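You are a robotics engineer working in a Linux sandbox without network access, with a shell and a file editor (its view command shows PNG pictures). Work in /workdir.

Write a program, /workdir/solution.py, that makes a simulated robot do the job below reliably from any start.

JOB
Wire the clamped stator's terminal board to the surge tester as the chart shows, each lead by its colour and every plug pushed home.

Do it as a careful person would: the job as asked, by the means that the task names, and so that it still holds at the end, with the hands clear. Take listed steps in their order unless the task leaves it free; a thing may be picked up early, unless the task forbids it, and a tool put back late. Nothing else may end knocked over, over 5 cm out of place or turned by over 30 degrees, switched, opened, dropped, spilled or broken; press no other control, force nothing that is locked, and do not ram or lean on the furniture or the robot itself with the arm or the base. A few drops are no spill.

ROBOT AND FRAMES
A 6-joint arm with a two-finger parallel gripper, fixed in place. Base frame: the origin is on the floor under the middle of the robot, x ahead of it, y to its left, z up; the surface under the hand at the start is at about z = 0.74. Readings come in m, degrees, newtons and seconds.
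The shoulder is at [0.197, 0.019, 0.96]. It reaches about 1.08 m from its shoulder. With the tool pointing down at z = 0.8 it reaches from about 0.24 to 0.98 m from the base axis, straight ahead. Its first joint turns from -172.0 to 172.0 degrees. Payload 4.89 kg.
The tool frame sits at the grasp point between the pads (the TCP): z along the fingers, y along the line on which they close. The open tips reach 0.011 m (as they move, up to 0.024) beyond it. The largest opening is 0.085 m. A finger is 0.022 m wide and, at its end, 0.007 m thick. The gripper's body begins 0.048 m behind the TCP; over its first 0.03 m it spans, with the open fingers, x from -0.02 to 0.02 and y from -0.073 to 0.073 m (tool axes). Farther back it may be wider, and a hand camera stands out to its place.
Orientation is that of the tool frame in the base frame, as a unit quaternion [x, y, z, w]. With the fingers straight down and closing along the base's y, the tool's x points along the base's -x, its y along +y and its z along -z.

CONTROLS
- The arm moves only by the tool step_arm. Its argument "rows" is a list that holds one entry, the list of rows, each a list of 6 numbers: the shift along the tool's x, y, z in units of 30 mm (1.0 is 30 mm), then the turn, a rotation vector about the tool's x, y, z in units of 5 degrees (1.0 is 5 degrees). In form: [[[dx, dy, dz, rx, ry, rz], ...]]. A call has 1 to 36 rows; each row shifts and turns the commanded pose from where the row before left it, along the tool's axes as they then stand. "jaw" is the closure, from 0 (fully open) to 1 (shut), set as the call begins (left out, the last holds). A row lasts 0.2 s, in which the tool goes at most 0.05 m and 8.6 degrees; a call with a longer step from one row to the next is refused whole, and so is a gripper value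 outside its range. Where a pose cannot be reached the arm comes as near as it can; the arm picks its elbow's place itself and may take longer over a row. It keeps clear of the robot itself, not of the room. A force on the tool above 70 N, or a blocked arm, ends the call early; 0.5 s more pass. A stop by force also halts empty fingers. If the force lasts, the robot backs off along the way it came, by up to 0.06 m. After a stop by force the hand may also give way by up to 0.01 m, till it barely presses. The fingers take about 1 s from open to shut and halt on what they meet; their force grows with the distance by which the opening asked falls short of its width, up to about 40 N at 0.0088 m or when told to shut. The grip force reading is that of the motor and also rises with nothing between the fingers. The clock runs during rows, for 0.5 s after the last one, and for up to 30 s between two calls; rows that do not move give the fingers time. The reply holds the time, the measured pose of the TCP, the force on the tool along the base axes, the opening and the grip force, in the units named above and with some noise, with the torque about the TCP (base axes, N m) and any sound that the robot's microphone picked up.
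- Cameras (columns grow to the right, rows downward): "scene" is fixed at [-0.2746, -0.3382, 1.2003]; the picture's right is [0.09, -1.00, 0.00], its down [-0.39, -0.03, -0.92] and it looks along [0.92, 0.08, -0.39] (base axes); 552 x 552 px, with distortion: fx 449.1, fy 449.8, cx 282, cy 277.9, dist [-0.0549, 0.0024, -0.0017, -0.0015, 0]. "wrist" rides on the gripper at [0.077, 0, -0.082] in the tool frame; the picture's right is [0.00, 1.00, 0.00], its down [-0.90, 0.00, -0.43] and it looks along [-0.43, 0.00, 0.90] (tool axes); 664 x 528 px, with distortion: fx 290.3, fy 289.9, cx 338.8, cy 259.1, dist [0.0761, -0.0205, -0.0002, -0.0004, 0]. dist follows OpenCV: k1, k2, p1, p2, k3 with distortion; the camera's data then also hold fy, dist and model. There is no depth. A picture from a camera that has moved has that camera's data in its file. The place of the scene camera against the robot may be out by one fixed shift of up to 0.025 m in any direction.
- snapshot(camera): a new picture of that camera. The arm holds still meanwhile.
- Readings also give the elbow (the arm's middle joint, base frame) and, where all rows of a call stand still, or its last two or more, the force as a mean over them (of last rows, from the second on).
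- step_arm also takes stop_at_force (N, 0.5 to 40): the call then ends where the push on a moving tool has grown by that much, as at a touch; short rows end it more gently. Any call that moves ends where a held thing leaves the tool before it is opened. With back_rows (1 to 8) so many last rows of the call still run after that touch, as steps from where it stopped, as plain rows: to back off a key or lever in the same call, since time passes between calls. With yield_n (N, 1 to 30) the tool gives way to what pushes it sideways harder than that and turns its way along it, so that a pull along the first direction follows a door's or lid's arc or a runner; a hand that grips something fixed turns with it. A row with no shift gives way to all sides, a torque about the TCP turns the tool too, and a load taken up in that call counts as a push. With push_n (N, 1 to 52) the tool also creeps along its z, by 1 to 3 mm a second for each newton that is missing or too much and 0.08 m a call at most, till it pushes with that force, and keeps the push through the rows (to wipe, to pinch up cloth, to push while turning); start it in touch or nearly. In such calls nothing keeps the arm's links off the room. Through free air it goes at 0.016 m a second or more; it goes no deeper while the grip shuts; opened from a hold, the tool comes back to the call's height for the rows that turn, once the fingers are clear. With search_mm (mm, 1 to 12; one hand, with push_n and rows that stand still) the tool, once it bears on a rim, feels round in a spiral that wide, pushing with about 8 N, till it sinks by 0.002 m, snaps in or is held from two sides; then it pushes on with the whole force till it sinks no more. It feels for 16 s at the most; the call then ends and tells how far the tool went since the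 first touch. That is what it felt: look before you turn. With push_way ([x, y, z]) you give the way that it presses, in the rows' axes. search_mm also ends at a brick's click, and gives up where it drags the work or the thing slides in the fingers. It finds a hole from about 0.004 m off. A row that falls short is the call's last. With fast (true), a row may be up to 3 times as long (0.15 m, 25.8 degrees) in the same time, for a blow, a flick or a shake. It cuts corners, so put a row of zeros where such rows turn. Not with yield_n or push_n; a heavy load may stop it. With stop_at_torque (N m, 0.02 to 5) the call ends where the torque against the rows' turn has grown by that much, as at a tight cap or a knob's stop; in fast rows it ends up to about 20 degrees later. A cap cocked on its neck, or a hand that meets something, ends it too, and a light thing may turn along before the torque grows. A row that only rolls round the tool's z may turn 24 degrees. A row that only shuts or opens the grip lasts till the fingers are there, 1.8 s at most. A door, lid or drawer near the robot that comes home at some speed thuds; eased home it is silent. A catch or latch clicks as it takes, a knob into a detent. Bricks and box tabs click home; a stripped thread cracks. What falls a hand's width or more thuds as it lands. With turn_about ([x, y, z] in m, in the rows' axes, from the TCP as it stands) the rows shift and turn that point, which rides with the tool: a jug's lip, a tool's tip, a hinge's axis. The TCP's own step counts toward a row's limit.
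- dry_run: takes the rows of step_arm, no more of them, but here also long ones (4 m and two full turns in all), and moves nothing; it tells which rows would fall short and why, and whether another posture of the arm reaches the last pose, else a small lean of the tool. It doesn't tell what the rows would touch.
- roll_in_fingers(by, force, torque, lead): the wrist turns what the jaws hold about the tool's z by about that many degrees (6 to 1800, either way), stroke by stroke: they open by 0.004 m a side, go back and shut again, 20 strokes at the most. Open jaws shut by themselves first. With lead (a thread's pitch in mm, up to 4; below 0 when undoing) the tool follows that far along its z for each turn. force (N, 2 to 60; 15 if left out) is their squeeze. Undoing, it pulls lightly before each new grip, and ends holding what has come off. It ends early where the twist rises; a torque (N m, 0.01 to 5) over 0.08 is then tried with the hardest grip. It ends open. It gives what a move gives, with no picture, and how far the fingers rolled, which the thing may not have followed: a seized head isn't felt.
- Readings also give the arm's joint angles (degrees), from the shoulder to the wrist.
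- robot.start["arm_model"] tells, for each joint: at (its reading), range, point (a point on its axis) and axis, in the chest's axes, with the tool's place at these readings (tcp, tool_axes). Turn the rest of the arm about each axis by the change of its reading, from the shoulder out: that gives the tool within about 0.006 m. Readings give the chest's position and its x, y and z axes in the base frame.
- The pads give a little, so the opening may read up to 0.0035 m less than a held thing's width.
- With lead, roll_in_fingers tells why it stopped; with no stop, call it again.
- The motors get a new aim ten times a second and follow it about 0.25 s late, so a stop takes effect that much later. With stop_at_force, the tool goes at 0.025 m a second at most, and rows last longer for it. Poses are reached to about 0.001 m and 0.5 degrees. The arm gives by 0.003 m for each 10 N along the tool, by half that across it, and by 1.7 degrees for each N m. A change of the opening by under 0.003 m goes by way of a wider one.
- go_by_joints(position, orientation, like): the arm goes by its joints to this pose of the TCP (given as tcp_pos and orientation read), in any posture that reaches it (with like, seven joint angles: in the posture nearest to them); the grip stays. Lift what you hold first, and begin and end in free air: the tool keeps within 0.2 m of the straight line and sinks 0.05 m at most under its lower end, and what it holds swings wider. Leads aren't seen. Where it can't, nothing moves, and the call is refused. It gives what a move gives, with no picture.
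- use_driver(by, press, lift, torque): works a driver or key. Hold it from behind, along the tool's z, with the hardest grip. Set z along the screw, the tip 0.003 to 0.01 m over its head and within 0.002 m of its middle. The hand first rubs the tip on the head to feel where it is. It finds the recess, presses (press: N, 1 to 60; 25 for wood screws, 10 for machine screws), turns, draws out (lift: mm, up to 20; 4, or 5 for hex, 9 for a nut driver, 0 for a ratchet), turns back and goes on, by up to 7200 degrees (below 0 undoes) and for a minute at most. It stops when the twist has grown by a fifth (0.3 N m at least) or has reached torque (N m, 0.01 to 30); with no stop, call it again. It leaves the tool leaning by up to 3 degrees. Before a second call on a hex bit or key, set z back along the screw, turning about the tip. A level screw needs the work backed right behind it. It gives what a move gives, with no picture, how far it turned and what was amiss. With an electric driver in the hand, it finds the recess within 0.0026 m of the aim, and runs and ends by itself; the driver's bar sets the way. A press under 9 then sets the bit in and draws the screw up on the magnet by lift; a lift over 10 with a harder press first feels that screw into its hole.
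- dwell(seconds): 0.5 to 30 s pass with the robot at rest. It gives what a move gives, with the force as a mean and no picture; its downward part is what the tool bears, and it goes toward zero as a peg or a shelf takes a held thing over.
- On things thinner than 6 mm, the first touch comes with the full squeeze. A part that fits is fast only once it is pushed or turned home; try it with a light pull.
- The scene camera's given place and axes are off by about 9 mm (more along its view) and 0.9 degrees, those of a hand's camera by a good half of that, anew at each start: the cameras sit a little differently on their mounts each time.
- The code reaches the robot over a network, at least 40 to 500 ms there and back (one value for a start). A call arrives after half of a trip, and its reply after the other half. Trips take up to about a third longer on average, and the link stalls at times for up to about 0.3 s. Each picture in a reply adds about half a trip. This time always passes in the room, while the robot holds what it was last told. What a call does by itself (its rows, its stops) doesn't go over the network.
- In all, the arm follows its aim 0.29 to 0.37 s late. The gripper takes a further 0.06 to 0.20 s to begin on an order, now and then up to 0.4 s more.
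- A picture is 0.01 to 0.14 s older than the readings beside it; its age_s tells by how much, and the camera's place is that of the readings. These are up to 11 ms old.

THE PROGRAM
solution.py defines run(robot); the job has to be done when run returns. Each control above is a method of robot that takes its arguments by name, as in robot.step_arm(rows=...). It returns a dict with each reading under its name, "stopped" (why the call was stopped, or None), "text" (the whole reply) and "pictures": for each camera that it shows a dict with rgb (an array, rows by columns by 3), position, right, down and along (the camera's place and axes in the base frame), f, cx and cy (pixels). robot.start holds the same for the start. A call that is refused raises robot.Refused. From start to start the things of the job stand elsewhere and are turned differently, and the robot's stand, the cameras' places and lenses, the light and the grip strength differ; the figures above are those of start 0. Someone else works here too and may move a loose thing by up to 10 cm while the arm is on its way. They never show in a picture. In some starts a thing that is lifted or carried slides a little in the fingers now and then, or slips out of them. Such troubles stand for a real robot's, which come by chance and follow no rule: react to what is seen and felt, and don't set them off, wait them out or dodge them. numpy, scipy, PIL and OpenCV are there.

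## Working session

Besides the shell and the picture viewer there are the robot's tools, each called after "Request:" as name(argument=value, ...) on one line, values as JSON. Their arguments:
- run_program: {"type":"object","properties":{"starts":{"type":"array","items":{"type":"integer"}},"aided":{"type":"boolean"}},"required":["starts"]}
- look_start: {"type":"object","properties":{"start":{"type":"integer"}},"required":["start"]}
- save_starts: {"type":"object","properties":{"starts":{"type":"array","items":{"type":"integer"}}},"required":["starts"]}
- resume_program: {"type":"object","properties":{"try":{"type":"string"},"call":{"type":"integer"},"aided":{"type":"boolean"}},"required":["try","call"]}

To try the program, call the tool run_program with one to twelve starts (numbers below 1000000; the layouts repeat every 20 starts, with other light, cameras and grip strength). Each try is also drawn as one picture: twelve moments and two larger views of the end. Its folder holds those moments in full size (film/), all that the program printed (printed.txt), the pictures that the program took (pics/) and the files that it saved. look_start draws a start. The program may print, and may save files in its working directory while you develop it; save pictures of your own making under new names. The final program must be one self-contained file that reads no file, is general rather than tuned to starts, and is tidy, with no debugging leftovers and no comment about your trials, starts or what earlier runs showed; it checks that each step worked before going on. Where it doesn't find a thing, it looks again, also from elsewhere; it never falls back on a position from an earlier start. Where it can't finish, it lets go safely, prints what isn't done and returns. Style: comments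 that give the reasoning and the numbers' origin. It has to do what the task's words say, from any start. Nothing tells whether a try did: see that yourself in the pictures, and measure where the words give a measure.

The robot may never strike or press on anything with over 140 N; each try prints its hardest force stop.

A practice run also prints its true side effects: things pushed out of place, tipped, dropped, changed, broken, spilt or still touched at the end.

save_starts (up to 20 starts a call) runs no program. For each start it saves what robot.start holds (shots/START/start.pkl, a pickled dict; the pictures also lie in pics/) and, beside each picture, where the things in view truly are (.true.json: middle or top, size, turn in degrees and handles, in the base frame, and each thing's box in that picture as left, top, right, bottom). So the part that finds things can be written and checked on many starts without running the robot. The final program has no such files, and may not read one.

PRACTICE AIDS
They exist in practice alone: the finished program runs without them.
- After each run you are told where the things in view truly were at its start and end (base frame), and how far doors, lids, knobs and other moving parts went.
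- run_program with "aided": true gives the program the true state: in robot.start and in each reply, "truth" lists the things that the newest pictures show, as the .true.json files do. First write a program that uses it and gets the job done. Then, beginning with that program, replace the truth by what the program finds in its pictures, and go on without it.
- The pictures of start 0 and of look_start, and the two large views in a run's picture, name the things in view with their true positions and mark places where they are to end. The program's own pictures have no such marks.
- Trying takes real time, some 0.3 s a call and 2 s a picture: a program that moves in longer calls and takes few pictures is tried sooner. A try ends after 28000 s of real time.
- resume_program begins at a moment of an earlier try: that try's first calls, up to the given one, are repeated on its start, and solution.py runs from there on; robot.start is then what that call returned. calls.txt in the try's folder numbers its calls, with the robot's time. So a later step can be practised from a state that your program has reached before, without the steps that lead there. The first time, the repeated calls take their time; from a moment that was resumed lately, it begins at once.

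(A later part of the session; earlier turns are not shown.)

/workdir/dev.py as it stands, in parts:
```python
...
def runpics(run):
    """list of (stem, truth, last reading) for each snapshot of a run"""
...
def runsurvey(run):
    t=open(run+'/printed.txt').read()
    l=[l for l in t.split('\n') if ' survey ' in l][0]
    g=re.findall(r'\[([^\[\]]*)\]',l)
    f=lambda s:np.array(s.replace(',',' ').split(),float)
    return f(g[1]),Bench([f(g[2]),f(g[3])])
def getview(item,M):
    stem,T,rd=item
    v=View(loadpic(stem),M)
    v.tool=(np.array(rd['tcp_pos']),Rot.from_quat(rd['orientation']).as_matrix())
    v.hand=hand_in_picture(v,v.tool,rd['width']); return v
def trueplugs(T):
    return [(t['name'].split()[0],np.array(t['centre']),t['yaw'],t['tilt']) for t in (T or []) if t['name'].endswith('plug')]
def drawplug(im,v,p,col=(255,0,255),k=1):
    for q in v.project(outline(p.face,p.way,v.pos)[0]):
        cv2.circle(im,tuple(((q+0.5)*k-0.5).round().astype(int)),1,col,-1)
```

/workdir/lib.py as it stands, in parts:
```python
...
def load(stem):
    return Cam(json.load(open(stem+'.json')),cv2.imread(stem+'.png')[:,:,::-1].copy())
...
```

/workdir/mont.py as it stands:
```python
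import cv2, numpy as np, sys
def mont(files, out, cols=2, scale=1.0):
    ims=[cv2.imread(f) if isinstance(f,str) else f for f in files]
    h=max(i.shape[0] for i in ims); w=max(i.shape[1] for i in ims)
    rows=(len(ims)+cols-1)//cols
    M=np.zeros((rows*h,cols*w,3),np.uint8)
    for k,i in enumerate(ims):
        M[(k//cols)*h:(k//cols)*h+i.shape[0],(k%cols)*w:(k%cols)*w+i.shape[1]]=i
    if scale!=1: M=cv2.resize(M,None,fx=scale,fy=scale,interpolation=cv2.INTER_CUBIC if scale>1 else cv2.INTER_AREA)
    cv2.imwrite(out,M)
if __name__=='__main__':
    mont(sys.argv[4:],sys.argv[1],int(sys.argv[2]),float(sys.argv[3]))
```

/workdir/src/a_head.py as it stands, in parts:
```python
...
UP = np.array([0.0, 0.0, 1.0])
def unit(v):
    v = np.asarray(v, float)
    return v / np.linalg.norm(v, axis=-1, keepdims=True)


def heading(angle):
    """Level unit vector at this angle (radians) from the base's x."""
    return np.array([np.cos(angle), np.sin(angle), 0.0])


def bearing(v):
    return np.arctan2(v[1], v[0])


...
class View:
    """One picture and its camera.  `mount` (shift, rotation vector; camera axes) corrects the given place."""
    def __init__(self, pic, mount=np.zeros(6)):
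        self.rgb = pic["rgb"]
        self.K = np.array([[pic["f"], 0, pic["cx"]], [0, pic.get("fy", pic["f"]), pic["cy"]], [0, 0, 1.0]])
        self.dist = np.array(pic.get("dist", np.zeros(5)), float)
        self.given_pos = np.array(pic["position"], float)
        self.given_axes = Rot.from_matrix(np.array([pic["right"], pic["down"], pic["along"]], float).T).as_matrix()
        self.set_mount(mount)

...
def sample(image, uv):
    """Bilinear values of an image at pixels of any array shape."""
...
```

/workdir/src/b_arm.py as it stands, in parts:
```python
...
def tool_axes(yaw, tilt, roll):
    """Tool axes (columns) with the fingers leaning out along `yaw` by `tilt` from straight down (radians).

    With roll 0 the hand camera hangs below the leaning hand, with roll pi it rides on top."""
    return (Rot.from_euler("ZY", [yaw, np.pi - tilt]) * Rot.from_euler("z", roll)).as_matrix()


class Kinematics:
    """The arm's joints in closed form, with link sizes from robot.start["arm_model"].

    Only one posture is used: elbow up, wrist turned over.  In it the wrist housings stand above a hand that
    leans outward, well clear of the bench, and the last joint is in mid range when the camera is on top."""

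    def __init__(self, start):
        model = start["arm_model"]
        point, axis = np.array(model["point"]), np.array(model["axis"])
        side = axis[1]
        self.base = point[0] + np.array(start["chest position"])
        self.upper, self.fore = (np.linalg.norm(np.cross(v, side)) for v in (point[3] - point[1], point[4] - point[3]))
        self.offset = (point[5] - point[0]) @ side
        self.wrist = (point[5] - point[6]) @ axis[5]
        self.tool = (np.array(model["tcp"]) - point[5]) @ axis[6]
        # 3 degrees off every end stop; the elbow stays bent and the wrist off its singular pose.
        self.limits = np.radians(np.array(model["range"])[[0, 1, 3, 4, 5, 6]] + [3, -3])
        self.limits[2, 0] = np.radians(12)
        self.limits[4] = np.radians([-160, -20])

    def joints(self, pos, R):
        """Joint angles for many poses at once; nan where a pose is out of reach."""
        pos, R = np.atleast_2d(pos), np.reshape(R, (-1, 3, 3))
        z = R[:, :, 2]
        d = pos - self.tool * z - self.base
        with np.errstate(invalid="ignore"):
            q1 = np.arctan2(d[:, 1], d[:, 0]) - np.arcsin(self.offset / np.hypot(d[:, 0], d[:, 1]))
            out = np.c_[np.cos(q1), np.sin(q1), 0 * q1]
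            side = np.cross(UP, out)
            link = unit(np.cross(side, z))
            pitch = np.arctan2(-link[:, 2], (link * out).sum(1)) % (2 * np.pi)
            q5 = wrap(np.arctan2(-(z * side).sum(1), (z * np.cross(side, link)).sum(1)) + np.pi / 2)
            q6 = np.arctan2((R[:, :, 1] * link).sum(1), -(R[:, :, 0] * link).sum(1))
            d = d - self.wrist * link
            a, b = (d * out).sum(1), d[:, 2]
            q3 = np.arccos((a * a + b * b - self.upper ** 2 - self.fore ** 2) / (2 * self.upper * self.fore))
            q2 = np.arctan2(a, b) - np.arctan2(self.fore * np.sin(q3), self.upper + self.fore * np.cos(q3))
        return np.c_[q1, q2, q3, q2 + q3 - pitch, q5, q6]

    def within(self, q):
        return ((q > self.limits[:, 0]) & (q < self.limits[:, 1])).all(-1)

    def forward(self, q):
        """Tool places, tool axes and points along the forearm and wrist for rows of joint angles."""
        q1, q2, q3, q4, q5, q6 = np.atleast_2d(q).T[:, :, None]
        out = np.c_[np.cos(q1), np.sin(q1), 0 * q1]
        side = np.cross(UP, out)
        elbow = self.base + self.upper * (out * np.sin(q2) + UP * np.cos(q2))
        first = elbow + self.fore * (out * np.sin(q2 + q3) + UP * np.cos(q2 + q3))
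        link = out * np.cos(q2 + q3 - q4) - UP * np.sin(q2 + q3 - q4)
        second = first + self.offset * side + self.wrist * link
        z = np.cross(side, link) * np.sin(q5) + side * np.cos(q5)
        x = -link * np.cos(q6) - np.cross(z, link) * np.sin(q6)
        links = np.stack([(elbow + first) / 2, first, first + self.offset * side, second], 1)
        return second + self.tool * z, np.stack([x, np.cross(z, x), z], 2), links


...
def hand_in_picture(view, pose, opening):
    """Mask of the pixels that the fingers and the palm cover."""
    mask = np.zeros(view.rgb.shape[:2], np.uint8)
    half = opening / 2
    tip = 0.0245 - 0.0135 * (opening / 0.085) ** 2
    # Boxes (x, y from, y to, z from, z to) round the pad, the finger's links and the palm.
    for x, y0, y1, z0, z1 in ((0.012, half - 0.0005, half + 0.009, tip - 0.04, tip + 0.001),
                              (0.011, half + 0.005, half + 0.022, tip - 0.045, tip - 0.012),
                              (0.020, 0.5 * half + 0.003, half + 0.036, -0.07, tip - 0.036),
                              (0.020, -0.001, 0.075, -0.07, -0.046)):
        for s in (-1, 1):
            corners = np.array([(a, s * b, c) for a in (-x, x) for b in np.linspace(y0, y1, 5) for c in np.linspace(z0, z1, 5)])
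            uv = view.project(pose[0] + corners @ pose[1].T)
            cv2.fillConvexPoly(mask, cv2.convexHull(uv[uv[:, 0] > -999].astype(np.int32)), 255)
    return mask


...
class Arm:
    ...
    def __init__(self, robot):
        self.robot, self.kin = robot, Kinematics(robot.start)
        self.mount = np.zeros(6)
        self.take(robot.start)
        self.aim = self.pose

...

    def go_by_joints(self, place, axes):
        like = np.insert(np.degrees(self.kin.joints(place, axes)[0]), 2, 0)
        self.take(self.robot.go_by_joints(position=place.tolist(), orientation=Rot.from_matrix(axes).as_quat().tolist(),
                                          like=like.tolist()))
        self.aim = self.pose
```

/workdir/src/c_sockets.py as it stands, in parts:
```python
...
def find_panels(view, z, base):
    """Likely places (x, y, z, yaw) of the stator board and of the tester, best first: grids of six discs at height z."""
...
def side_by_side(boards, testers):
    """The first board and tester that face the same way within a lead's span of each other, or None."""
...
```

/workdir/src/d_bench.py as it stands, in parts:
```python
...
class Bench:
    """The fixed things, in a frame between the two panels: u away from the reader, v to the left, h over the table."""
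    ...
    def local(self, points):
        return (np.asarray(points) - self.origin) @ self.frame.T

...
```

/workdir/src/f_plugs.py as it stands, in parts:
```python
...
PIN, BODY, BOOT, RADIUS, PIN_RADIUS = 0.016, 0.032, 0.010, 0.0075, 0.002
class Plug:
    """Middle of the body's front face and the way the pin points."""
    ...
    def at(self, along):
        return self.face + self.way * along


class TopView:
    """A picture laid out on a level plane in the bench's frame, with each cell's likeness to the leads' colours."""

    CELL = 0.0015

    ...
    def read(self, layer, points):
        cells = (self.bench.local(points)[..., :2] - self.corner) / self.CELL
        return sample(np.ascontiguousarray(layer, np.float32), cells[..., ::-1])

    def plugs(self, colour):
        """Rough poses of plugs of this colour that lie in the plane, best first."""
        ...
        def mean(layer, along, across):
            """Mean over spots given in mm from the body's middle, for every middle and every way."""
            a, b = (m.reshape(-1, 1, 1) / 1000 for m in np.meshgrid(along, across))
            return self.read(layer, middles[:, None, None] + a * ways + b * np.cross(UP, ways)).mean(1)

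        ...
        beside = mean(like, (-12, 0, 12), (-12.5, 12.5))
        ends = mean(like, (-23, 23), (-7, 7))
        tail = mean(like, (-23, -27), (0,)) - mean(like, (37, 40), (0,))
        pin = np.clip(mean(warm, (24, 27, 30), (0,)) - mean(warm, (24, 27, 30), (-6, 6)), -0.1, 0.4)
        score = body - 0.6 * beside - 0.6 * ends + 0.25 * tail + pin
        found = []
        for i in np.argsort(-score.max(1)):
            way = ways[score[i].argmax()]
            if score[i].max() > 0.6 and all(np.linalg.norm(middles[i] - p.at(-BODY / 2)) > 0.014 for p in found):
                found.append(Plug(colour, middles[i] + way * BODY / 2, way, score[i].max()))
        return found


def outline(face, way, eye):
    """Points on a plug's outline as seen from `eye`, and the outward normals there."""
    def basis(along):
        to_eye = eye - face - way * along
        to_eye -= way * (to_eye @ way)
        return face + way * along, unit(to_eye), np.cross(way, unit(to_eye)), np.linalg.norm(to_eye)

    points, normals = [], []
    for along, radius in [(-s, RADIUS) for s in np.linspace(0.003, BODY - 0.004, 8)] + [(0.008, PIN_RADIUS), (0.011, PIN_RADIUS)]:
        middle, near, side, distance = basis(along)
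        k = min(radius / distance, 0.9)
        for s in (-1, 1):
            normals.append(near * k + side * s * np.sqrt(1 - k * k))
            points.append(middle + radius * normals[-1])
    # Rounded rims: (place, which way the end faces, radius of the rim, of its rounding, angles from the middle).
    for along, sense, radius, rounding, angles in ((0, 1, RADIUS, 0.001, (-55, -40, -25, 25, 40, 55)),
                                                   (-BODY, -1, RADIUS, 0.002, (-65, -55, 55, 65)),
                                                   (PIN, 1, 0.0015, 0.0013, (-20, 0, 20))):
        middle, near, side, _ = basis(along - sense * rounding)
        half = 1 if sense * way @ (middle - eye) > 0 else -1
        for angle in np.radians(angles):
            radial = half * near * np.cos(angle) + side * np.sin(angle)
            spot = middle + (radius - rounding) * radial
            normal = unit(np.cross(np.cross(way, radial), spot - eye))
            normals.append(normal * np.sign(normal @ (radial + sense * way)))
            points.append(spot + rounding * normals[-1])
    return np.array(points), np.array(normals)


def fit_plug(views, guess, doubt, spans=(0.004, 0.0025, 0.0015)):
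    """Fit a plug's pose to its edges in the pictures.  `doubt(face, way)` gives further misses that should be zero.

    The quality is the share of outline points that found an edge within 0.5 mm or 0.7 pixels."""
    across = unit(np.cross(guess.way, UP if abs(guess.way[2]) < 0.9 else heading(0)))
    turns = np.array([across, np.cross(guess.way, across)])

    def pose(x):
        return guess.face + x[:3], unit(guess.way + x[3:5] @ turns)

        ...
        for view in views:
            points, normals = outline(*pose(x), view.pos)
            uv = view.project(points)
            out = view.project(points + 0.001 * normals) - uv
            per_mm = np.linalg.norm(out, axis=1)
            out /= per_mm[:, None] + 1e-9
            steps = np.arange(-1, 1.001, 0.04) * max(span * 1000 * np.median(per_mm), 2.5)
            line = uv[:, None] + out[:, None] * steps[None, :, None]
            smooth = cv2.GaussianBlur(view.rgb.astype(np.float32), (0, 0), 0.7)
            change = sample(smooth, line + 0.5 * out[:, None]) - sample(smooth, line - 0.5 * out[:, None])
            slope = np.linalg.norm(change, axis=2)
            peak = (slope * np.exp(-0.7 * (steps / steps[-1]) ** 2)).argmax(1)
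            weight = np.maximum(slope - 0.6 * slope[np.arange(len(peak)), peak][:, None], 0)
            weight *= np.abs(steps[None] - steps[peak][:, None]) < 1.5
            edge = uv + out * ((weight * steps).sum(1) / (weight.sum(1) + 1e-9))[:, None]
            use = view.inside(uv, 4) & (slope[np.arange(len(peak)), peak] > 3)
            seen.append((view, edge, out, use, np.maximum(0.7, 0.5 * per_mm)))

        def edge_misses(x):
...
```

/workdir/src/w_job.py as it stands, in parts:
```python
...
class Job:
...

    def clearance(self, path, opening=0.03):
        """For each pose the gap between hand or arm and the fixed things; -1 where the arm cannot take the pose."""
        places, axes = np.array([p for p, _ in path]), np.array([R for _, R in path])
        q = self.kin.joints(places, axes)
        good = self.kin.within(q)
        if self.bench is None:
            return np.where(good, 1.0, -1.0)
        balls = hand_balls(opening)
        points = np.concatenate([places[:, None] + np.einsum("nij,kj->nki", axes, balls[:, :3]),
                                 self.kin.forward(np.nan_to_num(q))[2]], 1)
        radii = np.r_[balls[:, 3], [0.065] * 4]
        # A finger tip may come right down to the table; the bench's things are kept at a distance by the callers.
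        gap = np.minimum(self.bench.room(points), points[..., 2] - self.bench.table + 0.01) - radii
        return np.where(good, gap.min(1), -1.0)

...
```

View /workdir/v/a.png

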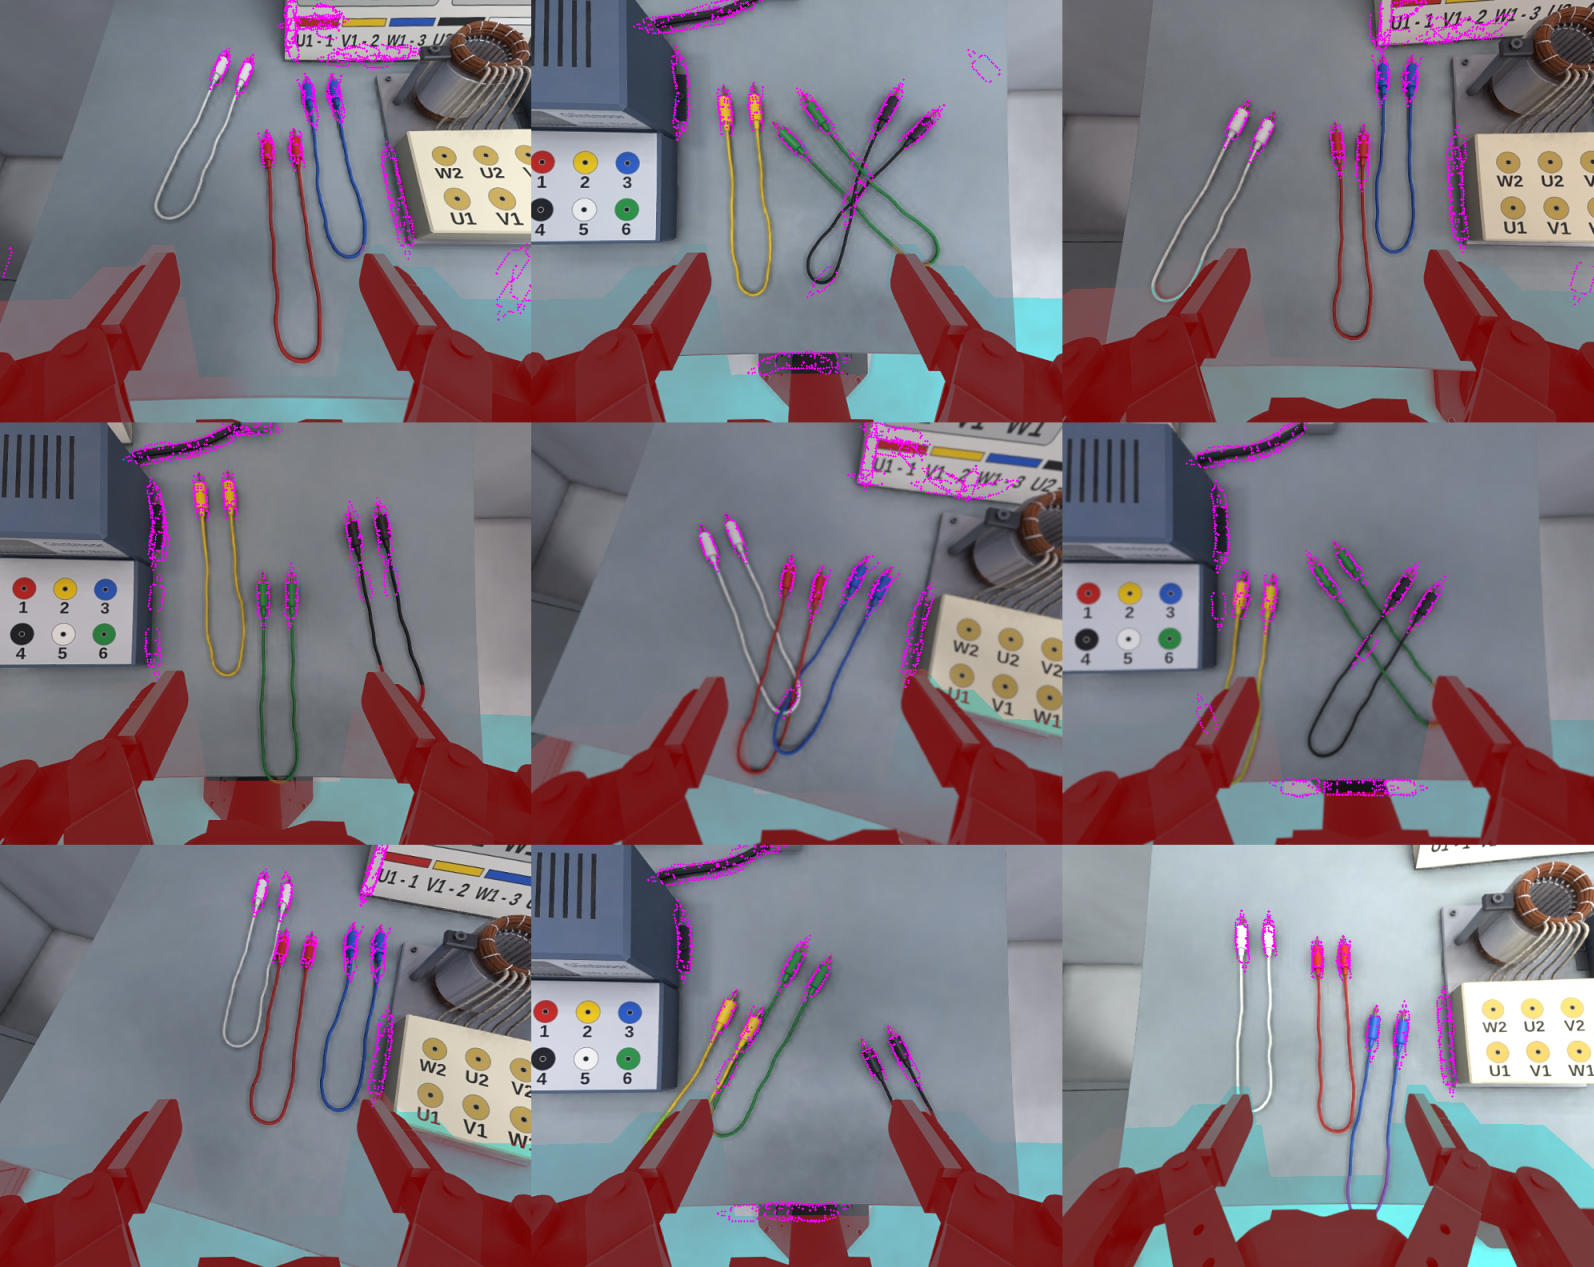

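```bash
cd /workdir && python3 - <<'E'
p='/workdir/src/f_plugs.py'; s=open(p).read()
a=s.index('def outline'); b=s.index('def fit_plug')
s=s[:a]+'''# The outline as rows of (place along the axis, radius, rounding, way the end faces or 0 for a side, angle from the middle).
OUTLINE = np.array([(-s, RADIUS, 0, 0, a) for s in np.linspace(0.003, BODY - 0.004, 8) for a in (-90, 90)]
                   + [(s, PIN_RADIUS, 0, 0, a) for s in (0.008, 0.011) for a in (-90, 90)]
                   + [(-0.001, RADIUS - 0.001, 0.001, 1, a) for a in (-55, -42, -30, 30, 42, 55)]
                   + [(0.002 - BODY, RADIUS - 0.002, 0.002, -1, a) for a in (-65, -55, 55, 65)]
                   + [(PIN - 0.0013, 0.0002, 0.0013, 1, a) for a in (-20, 0, 20)])


def outline(face, way, eye):
    """Points on a plug's outline as seen from `eye`, and the outward normals there."""
    along, radius, rounding, sense, angle = OUTLINE.T[:, :, None]
    middle = face + way * along
    near = eye - face - way * ((eye - face) @ way)
    distance = np.linalg.norm(near)
    near /= distance
    # A side's edge is where the sight line grazes it; of a rim, the half shows that reaches farther out.
    angle = np.where(sense == 0, np.sign(angle) * np.arccos(np.minimum(radius / distance, 0.9)), np.radians(angle))
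    half = np.where(sense * ((middle - eye) @ way)[:, None] < 0, -1, 1)
    radial = half * near * np.cos(angle) + np.cross(way, near) * np.sin(angle)
    spot = middle + radius * radial
    normal = unit(np.cross(np.cross(way, radial), spot - eye) + 1e-12)
    normal = np.where(sense == 0, radial, normal * np.sign((normal * (radial + sense * way)).sum(1, keepdims=True)))
    return spot + rounding * normal, normal


'''+s[b:]
s=s.replace('''            smooth = cv2.GaussianBlur(view.rgb.astype(np.float32), (0, 0), 0.7)
            change = sample(smooth, line + 0.5 * out[:, None]) - sample(smooth, line - 0.5 * out[:, None])
''','''            change = sample(view.tones, line + 0.5 * out[:, None]) - sample(view.tones, line - 0.5 * out[:, None])
''')
s=s.replace('''all(np.linalg.norm(middles[i] - p.at(-BODY / 2)) > 0.014 for p in found)''','''all(p.gap(middles[i]) > 0.005 for p in found)''')
s=s.replace('score[i].max() > 0.6','score[i].max() > 0.9')
s=s.replace('''        return self.face + self.way * along
''','''        return self.face + self.way * along

    def gap(self, points):
        """Distance of points from the body's side, with the body thought as long as the whole plug."""
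        along = np.clip((points - self.face) @ self.way, -BODY - BOOT, PIN / 2)
        return np.linalg.norm(points - self.face - along[..., None] * self.way, axis=-1) - RADIUS
''')
open(p,'w').write(s)
p='/workdir/src/a_head.py'; s=open(p).read()
s=s.replace('''        self.K = np''','''        # For finding edges: colour counts three times, so that a shadow's rim is not taken for a thing's.
        self.tones = cv2.GaussianBlur(self.rgb.astype(np.float32), (0, 0), 0.7)
        self.tones += 2 * (self.tones - self.tones.mean(2, keepdims=True))
        self.K = np''')
open(p,'w').write(s)
p='/workdir/src/b_arm.py'; s=open(p).read()
s=s.replace('''((0.012, half - 0.0005, half + 0.009, tip - 0.04, tip + 0.001),
                              (0.011, half + 0.005, half + 0.022, tip - 0.045, tip - 0.012),
                              (0.020, 0.5 * half + 0.003, half + 0.036, -0.07, tip - 0.036),
                              (0.020, -0.001, 0.075, -0.07, -0.046))''','''((0.012, half - 0.0005, half + 0.009, tip - 0.04, tip + 0.001),
                              (0.010, half + 0.005, half + 0.020, tip - 0.045, tip - 0.014),
                              (0.019, half + 0.001, half + 0.028, -0.07, tip - 0.040),
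                              (0.019, 0.5 * half - 0.003, 0.075, -0.07, tip - 0.056),
                              (0.015, -0.001, 0.075, -0.07, -0.052))''')
s=s.replace('''        return ((q > self.limits[:, 0]) & (q < self.limits[:, 1])).all(-1)''','''        """Whether the joints are in range and the upper arm stays off the mast behind the robot's right shoulder."""
        mast = np.interp(q[:, 1], np.radians([30, 40, 50, 60]), np.radians([-107, -113, -126, -145]))
        return ((q > self.limits[:, 0]) & (q < self.limits[:, 1])).all(-1) & (q[:, 0] > mast)''')
s=s.replace('''        # 3 degrees off every end stop; the elbow stays bent and the wrist off its singular pose.''','''        # 3 degrees off every end stop; the elbow stays bent, but not so far that the hand meets the upper arm,
        # and the wrist stays off its singular pose.''')
s=s.replace('''        self.limits[2, 0] = np.radians(12)
''','''        self.limits[0, 1] = np.radians(90)
        self.limits[2] = np.radians([12, 137])
''')
open(p,'w').write(s)
E
cat > t3.py <<'E'
from dev import *
import time
ims=[];t=time.time()
for s in (1,3,14,15,17):
    run=f'runs/006_start{s}'; M,b=runsurvey(run)
    for it,side in zip(runpics(run)[5:],(1,-1)):
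        v=getview(it,M)
        top=TopView(v,b,RADIUS,b.at(0.05,0.33*side),0.3)
        im=v.rgb.copy(); im[v.hand>0,0]=120
        out=[]
        for c in COLOURS:
            for p in top.plugs(c):
                f=fit_plug([v],p,lambda face,way:[(face[2]-b.table-RADIUS)/0.001,way[2]/0.03])
                if f.quality<0.65: continue
                drawplug(im,v,f)
                tp=[x for x in trueplugs(it[1]) if x[0]==c]
                e=''
                if tp:
                    x=min(tp,key=lambda x:np.linalg.norm(x[1]-f.at(-0.013)))
                    e='%.1f/%.1f'%(np.linalg.norm(f.at(-0.013)-x[1])*1000, (np.degrees(bearing(f.way))-x[2])%180-90)
                out.append('%s %.2f %.2f %s'%(c[:3],p.quality,f.quality,e))
        print(s,' | '.join(out))
        ims.append(im[:,:,::-1])
print(time.time()-t)
mont(ims[:1]+ims[-1:],'v/a.png',2,0.8)
E
python3 t3.py
python3 - <<'E'
import pickle
from dev import *
B={}
for s in range(20):
    st=pickle.load(open(f'shots/{s}/start.pkl','rb')); K=Kinematics(st)
    pair=None
    for n in ('wrist','scene'):
        bo,te=find_panels(View(st['pictures'][n]),0.7805,K.base)
        pair=pair or side_by_side(bo,te)
        if not pair and bo and n=='scene':
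            t=bo[0].copy(); t[:3]-=0.186*heading(t[3]+np.pi/2); pair=[bo[0],t]
    T={}
    for f in glob.glob(f'shots/{s}/pics/*.true.json')+glob.glob(f'shots/{s}/*.true.json'):
        d=json.load(open(f)); d=d if isinstance(d,list) else d.get('things',d)
        for t in d: T[(t['name'],tuple(t['centre']))]=t
    B[s]=(pair,list(T.values()))
    print(s,None if not pair else (((pair[0]+pair[1])/2).round(2)),sum('plug' in k[0] for k in T),end=' ; ')
pickle.dump(B,open('layouts.pkl','wb'))
E
```

```text
1 red 1.65 1.00 1.4/0.1 | red 1.65 1.00 1.3/0.3 | blu 1.56 0.97 2.2/0.1 | blu 1.54 1.00 2.2/0.4 | whi 1.47 0.91 2.7/0.7 | whi 1.38 0.88 2.7/1.3
1 yel 1.65 1.00 0.8/-0.3 | yel 1.65 1.00 0.8/-0.0 | gre 1.65 1.00  | gre 1.65 1.00  | bla 1.65 1.00 2.2/-0.1 | bla 1.63 1.00 2.2/0.3
3 red 1.65 1.00 0.4/0.5 | red 1.63 1.00 1.2/-0.1 | blu 1.65 1.00 0.7/0.2 | blu 1.41 1.00 0.7/0.8 | whi 1.65 1.00 1.1/-0.4 | whi 1.64 0.97 1.6/-1.0
3 yel 1.65 1.00 0.6/0.4 | yel 1.65 1.00 0.8/0.3 | gre 1.53 1.00  | gre 1.51 1.00  | bla 1.64 1.00 1.1/-0.4 | bla 1.63 1.00 0.9/0.0
14 red 1.61 1.00 1.8/-0.0 | red 1.42 1.00 1.9/0.2 | blu 1.60 0.97 1.4/-0.3 | blu 1.55 0.97 1.7/0.4 | whi 1.39 0.97 2.1/-0.2 | whi 1.28 0.97 1.9/0.3
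14 yel 1.64 1.00 1.9/-0.8 | yel 1.61 1.00 1.8/-1.1 | gre 1.57 1.00  | gre 1.52 1.00  | bla 1.50 1.00 1.2/-0.4 | bla 1.45 1.00 1.4/0.2 | bla 0.94 0.70 262.4/-51.0
15 red 1.65 1.00 0.6/0.2 | red 1.65 1.00 1.2/0.4 | blu 1.65 1.00 1.3/0.5 | blu 1.61 1.00 0.6/0.4 | whi 1.45 1.00 2.5/0.7 | whi 1.44 0.88 2.3/0.0
15 yel 1.65 1.00 1.3/0.2 | yel 1.56 1.00 1.1/-0.2 | gre 1.60 1.00  | gre 1.58 1.00  | bla 1.64 1.00 1.1/-0.4 | bla 1.62 1.00 0.9/-0.1
17 red 1.65 1.00 0.8/-0.7 | red 1.65 1.00 1.0/-0.2 | blu 1.65 1.00 1.3/0.1 | blu 1.64 1.00 1.5/0.4 | whi 1.64 1.00 1.0/-0.3 | whi 1.62 0.97 1.3/-0.4
19.380503177642822
0 [ 0.63 -0.26  0.78 -0.77] 10 ; 1 [ 0.68 -0.14  0.78 -0.79] 10 ; 2 [ 0.62  0.21  0.78 -0.01] 10 ; 3 [ 0.6  -0.24  0.78 -0.75] 10 ; 4 [ 0.65 -0.18  0.78 -0.78] 10 ; 5 [ 0.65 -0.26  0.78 -0.79] 10 ; 6 [ 0.55 -0.28  0.78 -0.79] 10 ; 7 [ 0.59 -0.16  0.78 -0.79] 10 ; 8 [ 0.61 -0.2   0.78 -0.8 ] 10 ; 9 [ 0.48 -0.22  0.78 -0.79] 10 ; 10 [ 0.55 -0.15  0.78 -0.79] 10 ; 11 [ 0.59 -0.18  0.78 -0.79] 10 ; 12 [ 0.58 -0.21  0.78 -0.78] 10 ; 13 [ 0.44  0.18  0.78 -0.02] 10 ; 14 [0.44 0.38 0.78 0.01] 10 ; 15 [ 0.69 -0.15  0.78 -0.79] 10 ; 16 [ 0.44 -0.4   0.78 -0.8 ] 10 ; 17 [ 0.3  -0.44  0.78 -1.57] 10 ; 18 [ 0.51 -0.18  0.78 -0.82] 10 ; 19 [ 0.65 -0.18  0.78 -0.78] 10 ; 
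```

View /workdir/v/a.png

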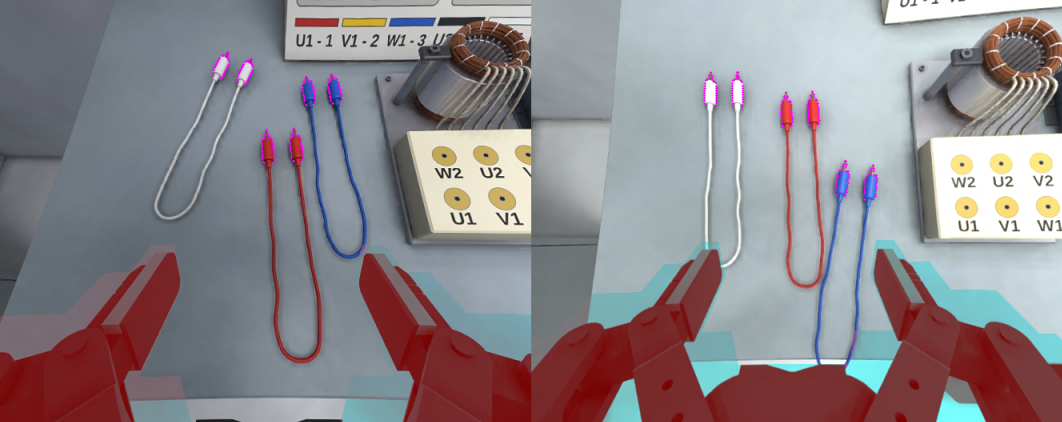

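```bash
cd /workdir && cat > t4.py <<'E'
import pickle
from dev import *
B=pickle.load(open('layouts.pkl','rb'))
class R: pass
def job(s):
    r=R(); r.start=pickle.load(open(f'shots/{s}/start.pkl','rb')); J=Job(r); J.bench=Bench(B[s][0]); return J
def plugs(s,b):
    out=[]
    for t in B[s][1]:
        if t['name'].endswith('plug'):
            w=heading(np.radians(t['yaw']+90)); w*=np.sign(w@b.away)
            out.append(Plug(t['name'].split()[0],np.r_[t['centre'][:2],0.7475]+0.013*w,w))
        if t['name']=='green test lead' and not any(p.colour=='green' for p in out):
            c=np.array(t['corners']); c=c[np.argsort(b.local(c)[:,0])]; w=c[2:].mean(0)-c[:2].mean(0); w[2]=0; w=unit(w)
            for k in (2,3): out.append(Plug('green',np.r_[c[k,:2],0.7475]+0.042*w,w))
    return sorted(out,key=lambda p:-b.local(p.face)[1])
def hold(theta,depth=0.0065,behind=0.023):
    p=np.array([np.sin(theta),0,np.cos(theta)])
    G=np.array([-0.011,0,0.024])+depth*np.array([np.cos(theta),0,-np.sin(theta)])+depth*(np.tan(theta)-1/np.tan(theta))/2*p
    return G+behind*p,p
def gp(p,th):
    F,_=hold(th); Rr=tool_axes(bearing(p.way),np.pi/2-th,np.pi); return p.face-Rr@F,Rr
if __name__=='__main__':
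  for s in range(20):
    J=job(s); b=J.bench; line=[]
    for p in plugs(s,b):
        ok=[]
        for th in (25,30,35,40,45,50,55,60):
            g=gp(p,np.radians(th))
            c=J.clearance([g,(g[0]+UP*0.05,g[1])],0.028)
            if c.min()>0.002: ok.append(th)
        q=J.kin.joints(*gp(p,np.radians(35)))[0]
        why='far' if np.isnan(q).any() or q[2]<0.21 else 'q1' if q[0]<-1.86 else 'q3' if q[2]>2.39 else 'q5' if not -2.79<q[4]<-0.35 else 'box'
        if 35 not in ok and 30 not in ok: line.append(f"{p.colour[:3]}:{why}{ok[:1]} r{np.linalg.norm(p.face[:2]-J.kin.base[:2]):.2f}")
    print(s,(b.local(J.kin.base)[:2]).round(2),' '.join(line))
E
python3 t4.py
```

```text
0 [-0.59 -0.21] whi:far[] r0.84 whi:far[] r0.81
1 [-0.54 -0.34] whi:far[] r1.06 whi:far[] r1.03
2 [-0.56 -0.22] whi:far[] r0.90 yel:box[] r0.60
3 [-0.56 -0.2 ] whi:far[] r0.96 whi:far[] r0.92 yel:box[] r0.72
4 [-0.55 -0.28] whi:far[] r0.97 whi:far[25] r0.95 yel:box[50] r0.64
5 [-0.6  -0.24] whi:far[] r0.96 whi:far[] r0.93 red:far[25] r0.99 blu:box[40] r0.82 yel:box[] r0.71
6 [-0.54 -0.16] whi:far[] r0.93 whi:far[] r0.89 red:far[] r0.79 red:far[] r0.75 yel:box[50] r0.55
7 [-0.49 -0.27] whi:far[] r1.03 whi:far[] r1.00 yel:box[] r0.57
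8 [-0.52 -0.26] whi:far[] r0.96 whi:far[] r0.93 yel:box[] r0.61 yel:box[50] r0.61
9 [-0.45 -0.14] whi:far[] r0.82 whi:far[] r0.78 blu:box[] r0.66 yel:q3[50] r0.49 gre:q1[50] r0.49 gre:q1[55] r0.50
10 [-0.45 -0.24] whi:far[] r0.92 whi:far[25] r0.89 blu:box[50] r0.65
11 [-0.5  -0.25] whi:far[] r1.00 whi:far[] r0.98 blu:box[] r0.66 yel:box[] r0.60 yel:box[45] r0.57
12 [-0.52 -0.21] 
13 [-0.38 -0.19] blu:box[] r0.68 yel:q3[] r0.45 yel:q3[50] r0.44
14 [-0.38 -0.38] yel:box[] r0.46 yel:q3[45] r0.44 bla:q3[45] r0.43 bla:q3[55] r0.42
15 [-0.55 -0.34] whi:far[] r1.07 whi:far[] r1.05 red:far[] r0.97 red:far[25] r0.95 blu:box[] r0.92 yel:box[50] r0.60
16 [-0.56  0.  ] blu:box[] r0.76
17 [-0.44 -0.24] whi:far[] r0.94 whi:far[] r0.92 gre:q1[] r0.61 yel:box[] r0.50 gre:q1[] r0.61 yel:box[50] r0.48 bla:q1[] r0.62 bla:q1[] r0.62
18 [-0.44 -0.2 ] red:box[] r0.65 yel:box[] r0.53 gre:q3[40] r0.49 gre:q3[40] r0.49 gre:q3[40] r0.49
19 [-0.55 -0.28] whi:far[] r1.05 whi:far[] r1.01 red:far[] r1.00 red:far[] r0.97
```

```bash
cd /workdir && python3 - <<'E'
p='/workdir/src/b_arm.py'; s=open(p).read()
s=s.replace('''    Only one posture is used: elbow up, wrist turned over.  In it the wrist housings stand above a hand that
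    leans outward, well clear of the bench, and the last joint is in mid range when the camera is on top."""

    def __init__(self, start):
''','''    The elbow is always up; the wrist has two postures.  Turned over (`sense` -1), its housings stand above a hand
    that leans outward, well clear of the bench.  The plain posture (`sense` 1) reaches up to 0.2 m farther."""

    def __init__(self, start, sense):
        self.sense = sense
''')
s=s.replace("self.limits[4] = np.radians([-160, -20])","self.limits[4] = np.sort(np.radians([20, 160]) * sense)")
s=s.replace('''            link = unit(np.cross(side, z))
            pitch = np.arctan2(-link[:, 2], (link * out).sum(1)) % (2 * np.pi)
''','''            link = unit(np.cross(z, side))
            pitch = np.arctan2(-link[:, 2], (link * out).sum(1)) + np.pi * (self.sense < 0)
            link *= self.sense
''')
s=s.replace('''        self.robot, self.kin = robot, Kinematics(robot.start)
''','''        self.robot = robot
        self.postures = [Kinematics(robot.start, sense) for sense in (-1, 1)]
        self.kin = self.postures[int(robot.start["joint angles"][5] > 0)]
''')
s=s.replace('''    def go_by_joints(self, place, axes):
        like = np.insert(np.degrees(self.kin.joints(place, axes)[0]), 2, 0)
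''','''    def go_by_joints(self, place, axes, kin):
        like = np.insert(np.degrees(kin.joints(place, axes)[0]), 2, 0)
''')
s=s.replace('''                                          like=like.tolist()))
        self.aim = self.pose''','''                                          like=like.tolist()))
        self.aim, self.kin = self.pose, self.postures[int(self.reading["joint angles"][5] > 0)]''')
open(p,'w').write(s)
p='/workdir/src/w_job.py'; s=open(p).read()
s=s.replace("def clearance(self, path, opening=0.03):","def clearance(self, path, opening=0.03, kin=None):")
s=s.replace('''        q = self.kin.joints(places, axes)
        good = self.kin.within(q)''','''        kin = kin or self.arm.kin
        q = kin.joints(places, axes)
        good = kin.within(q)''')
s=s.replace("self.kin.forward(np.nan_to_num(q))","kin.forward(np.nan_to_num(q))")
open(p,'w').write(s)
E
cat > t5.py <<'E'
from t4 import *
J=job(0); print(J.robot.start['arm_model']['range'], np.degrees(J.arm.kin.joints(*J.arm.pose)), J.robot.start['joint angles'])
for s in range(20):
    J=job(s); b=J.bench; line=[]
    for p in plugs(s,b):
        oks=[]
        for kin in J.arm.postures:
            ok=[]
            for th in (30,35,40,45,50,55):
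                g=gp(p,np.radians(th))
                c=J.clearance([g,(g[0]+UP*0.05,g[1])],0.028,kin)
                if c.min()>0.002: ok.append(th)
            oks.append(ok[0] if ok else 99)
        if min(oks)>35: line.append(f"{p.colour[:3]}:{oks} r{np.linalg.norm(p.face[:2]-J.kin.base[:2]):.2f}")
    print(s,' '.join(line).replace('99','-'))
E
python3 t5.py
```

```text
[[-170.0, 170.0], [-95.0, 112.0], [0.0, 0.0], [2.0, 164.0], [-66.0, 273.0], [-170.0, 170.0], [-175.0, 175.0]] [[-82.1956   0.2736 104.9912 105.2648  90.     -82.1956]] [-82.2, 0.3, 0.0, 105.0, 105.3, 90.0, -82.2]
0 
1 whi:[-, -] r1.06 whi:[-, -] r1.03
2 yel:[-, -] r0.60
3 yel:[-, -] r0.72
4 yel:[50, -] r0.64
5 red:[-, 55] r0.- blu:[40, 40] r0.82 yel:[-, -] r0.71
6 yel:[50, -] r0.55
7 whi:[-, -] r1.03 yel:[-, -] r0.57
8 yel:[-, -] r0.61 yel:[50, 50] r0.61
9 blu:[-, -] r0.66 yel:[50, -] r0.49 gre:[50, -] r0.49 gre:[55, -] r0.50
10 blu:[50, 50] r0.65
11 whi:[-, 40] r0.98 blu:[-, -] r0.66 yel:[-, -] r0.60 yel:[45, 45] r0.57
12 
13 blu:[-, -] r0.68 yel:[-, -] r0.45 yel:[50, -] r0.44
14 yel:[-, -] r0.46 yel:[45, -] r0.44 bla:[45, -] r0.43 bla:[55, -] r0.42
15 whi:[-, -] r1.07 whi:[-, -] r1.05 red:[-, 40] r0.97 red:[-, 40] r0.95 blu:[-, -] r0.92 yel:[50, 50] r0.60
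16 blu:[-, -] r0.76
17 gre:[-, -] r0.61 yel:[-, -] r0.50 yel:[50, -] r0.48 bla:[-, -] r0.62 bla:[-, -] r0.62
18 yel:[-, -] r0.53 gre:[40, -] r0.49 gre:[40, -] r0.49 gre:[40, -] r0.49
19 whi:[-, -] r1.05 whi:[-, -] r1.01 red:[-, -] r1.00 red:[-, 45] r0.97
```

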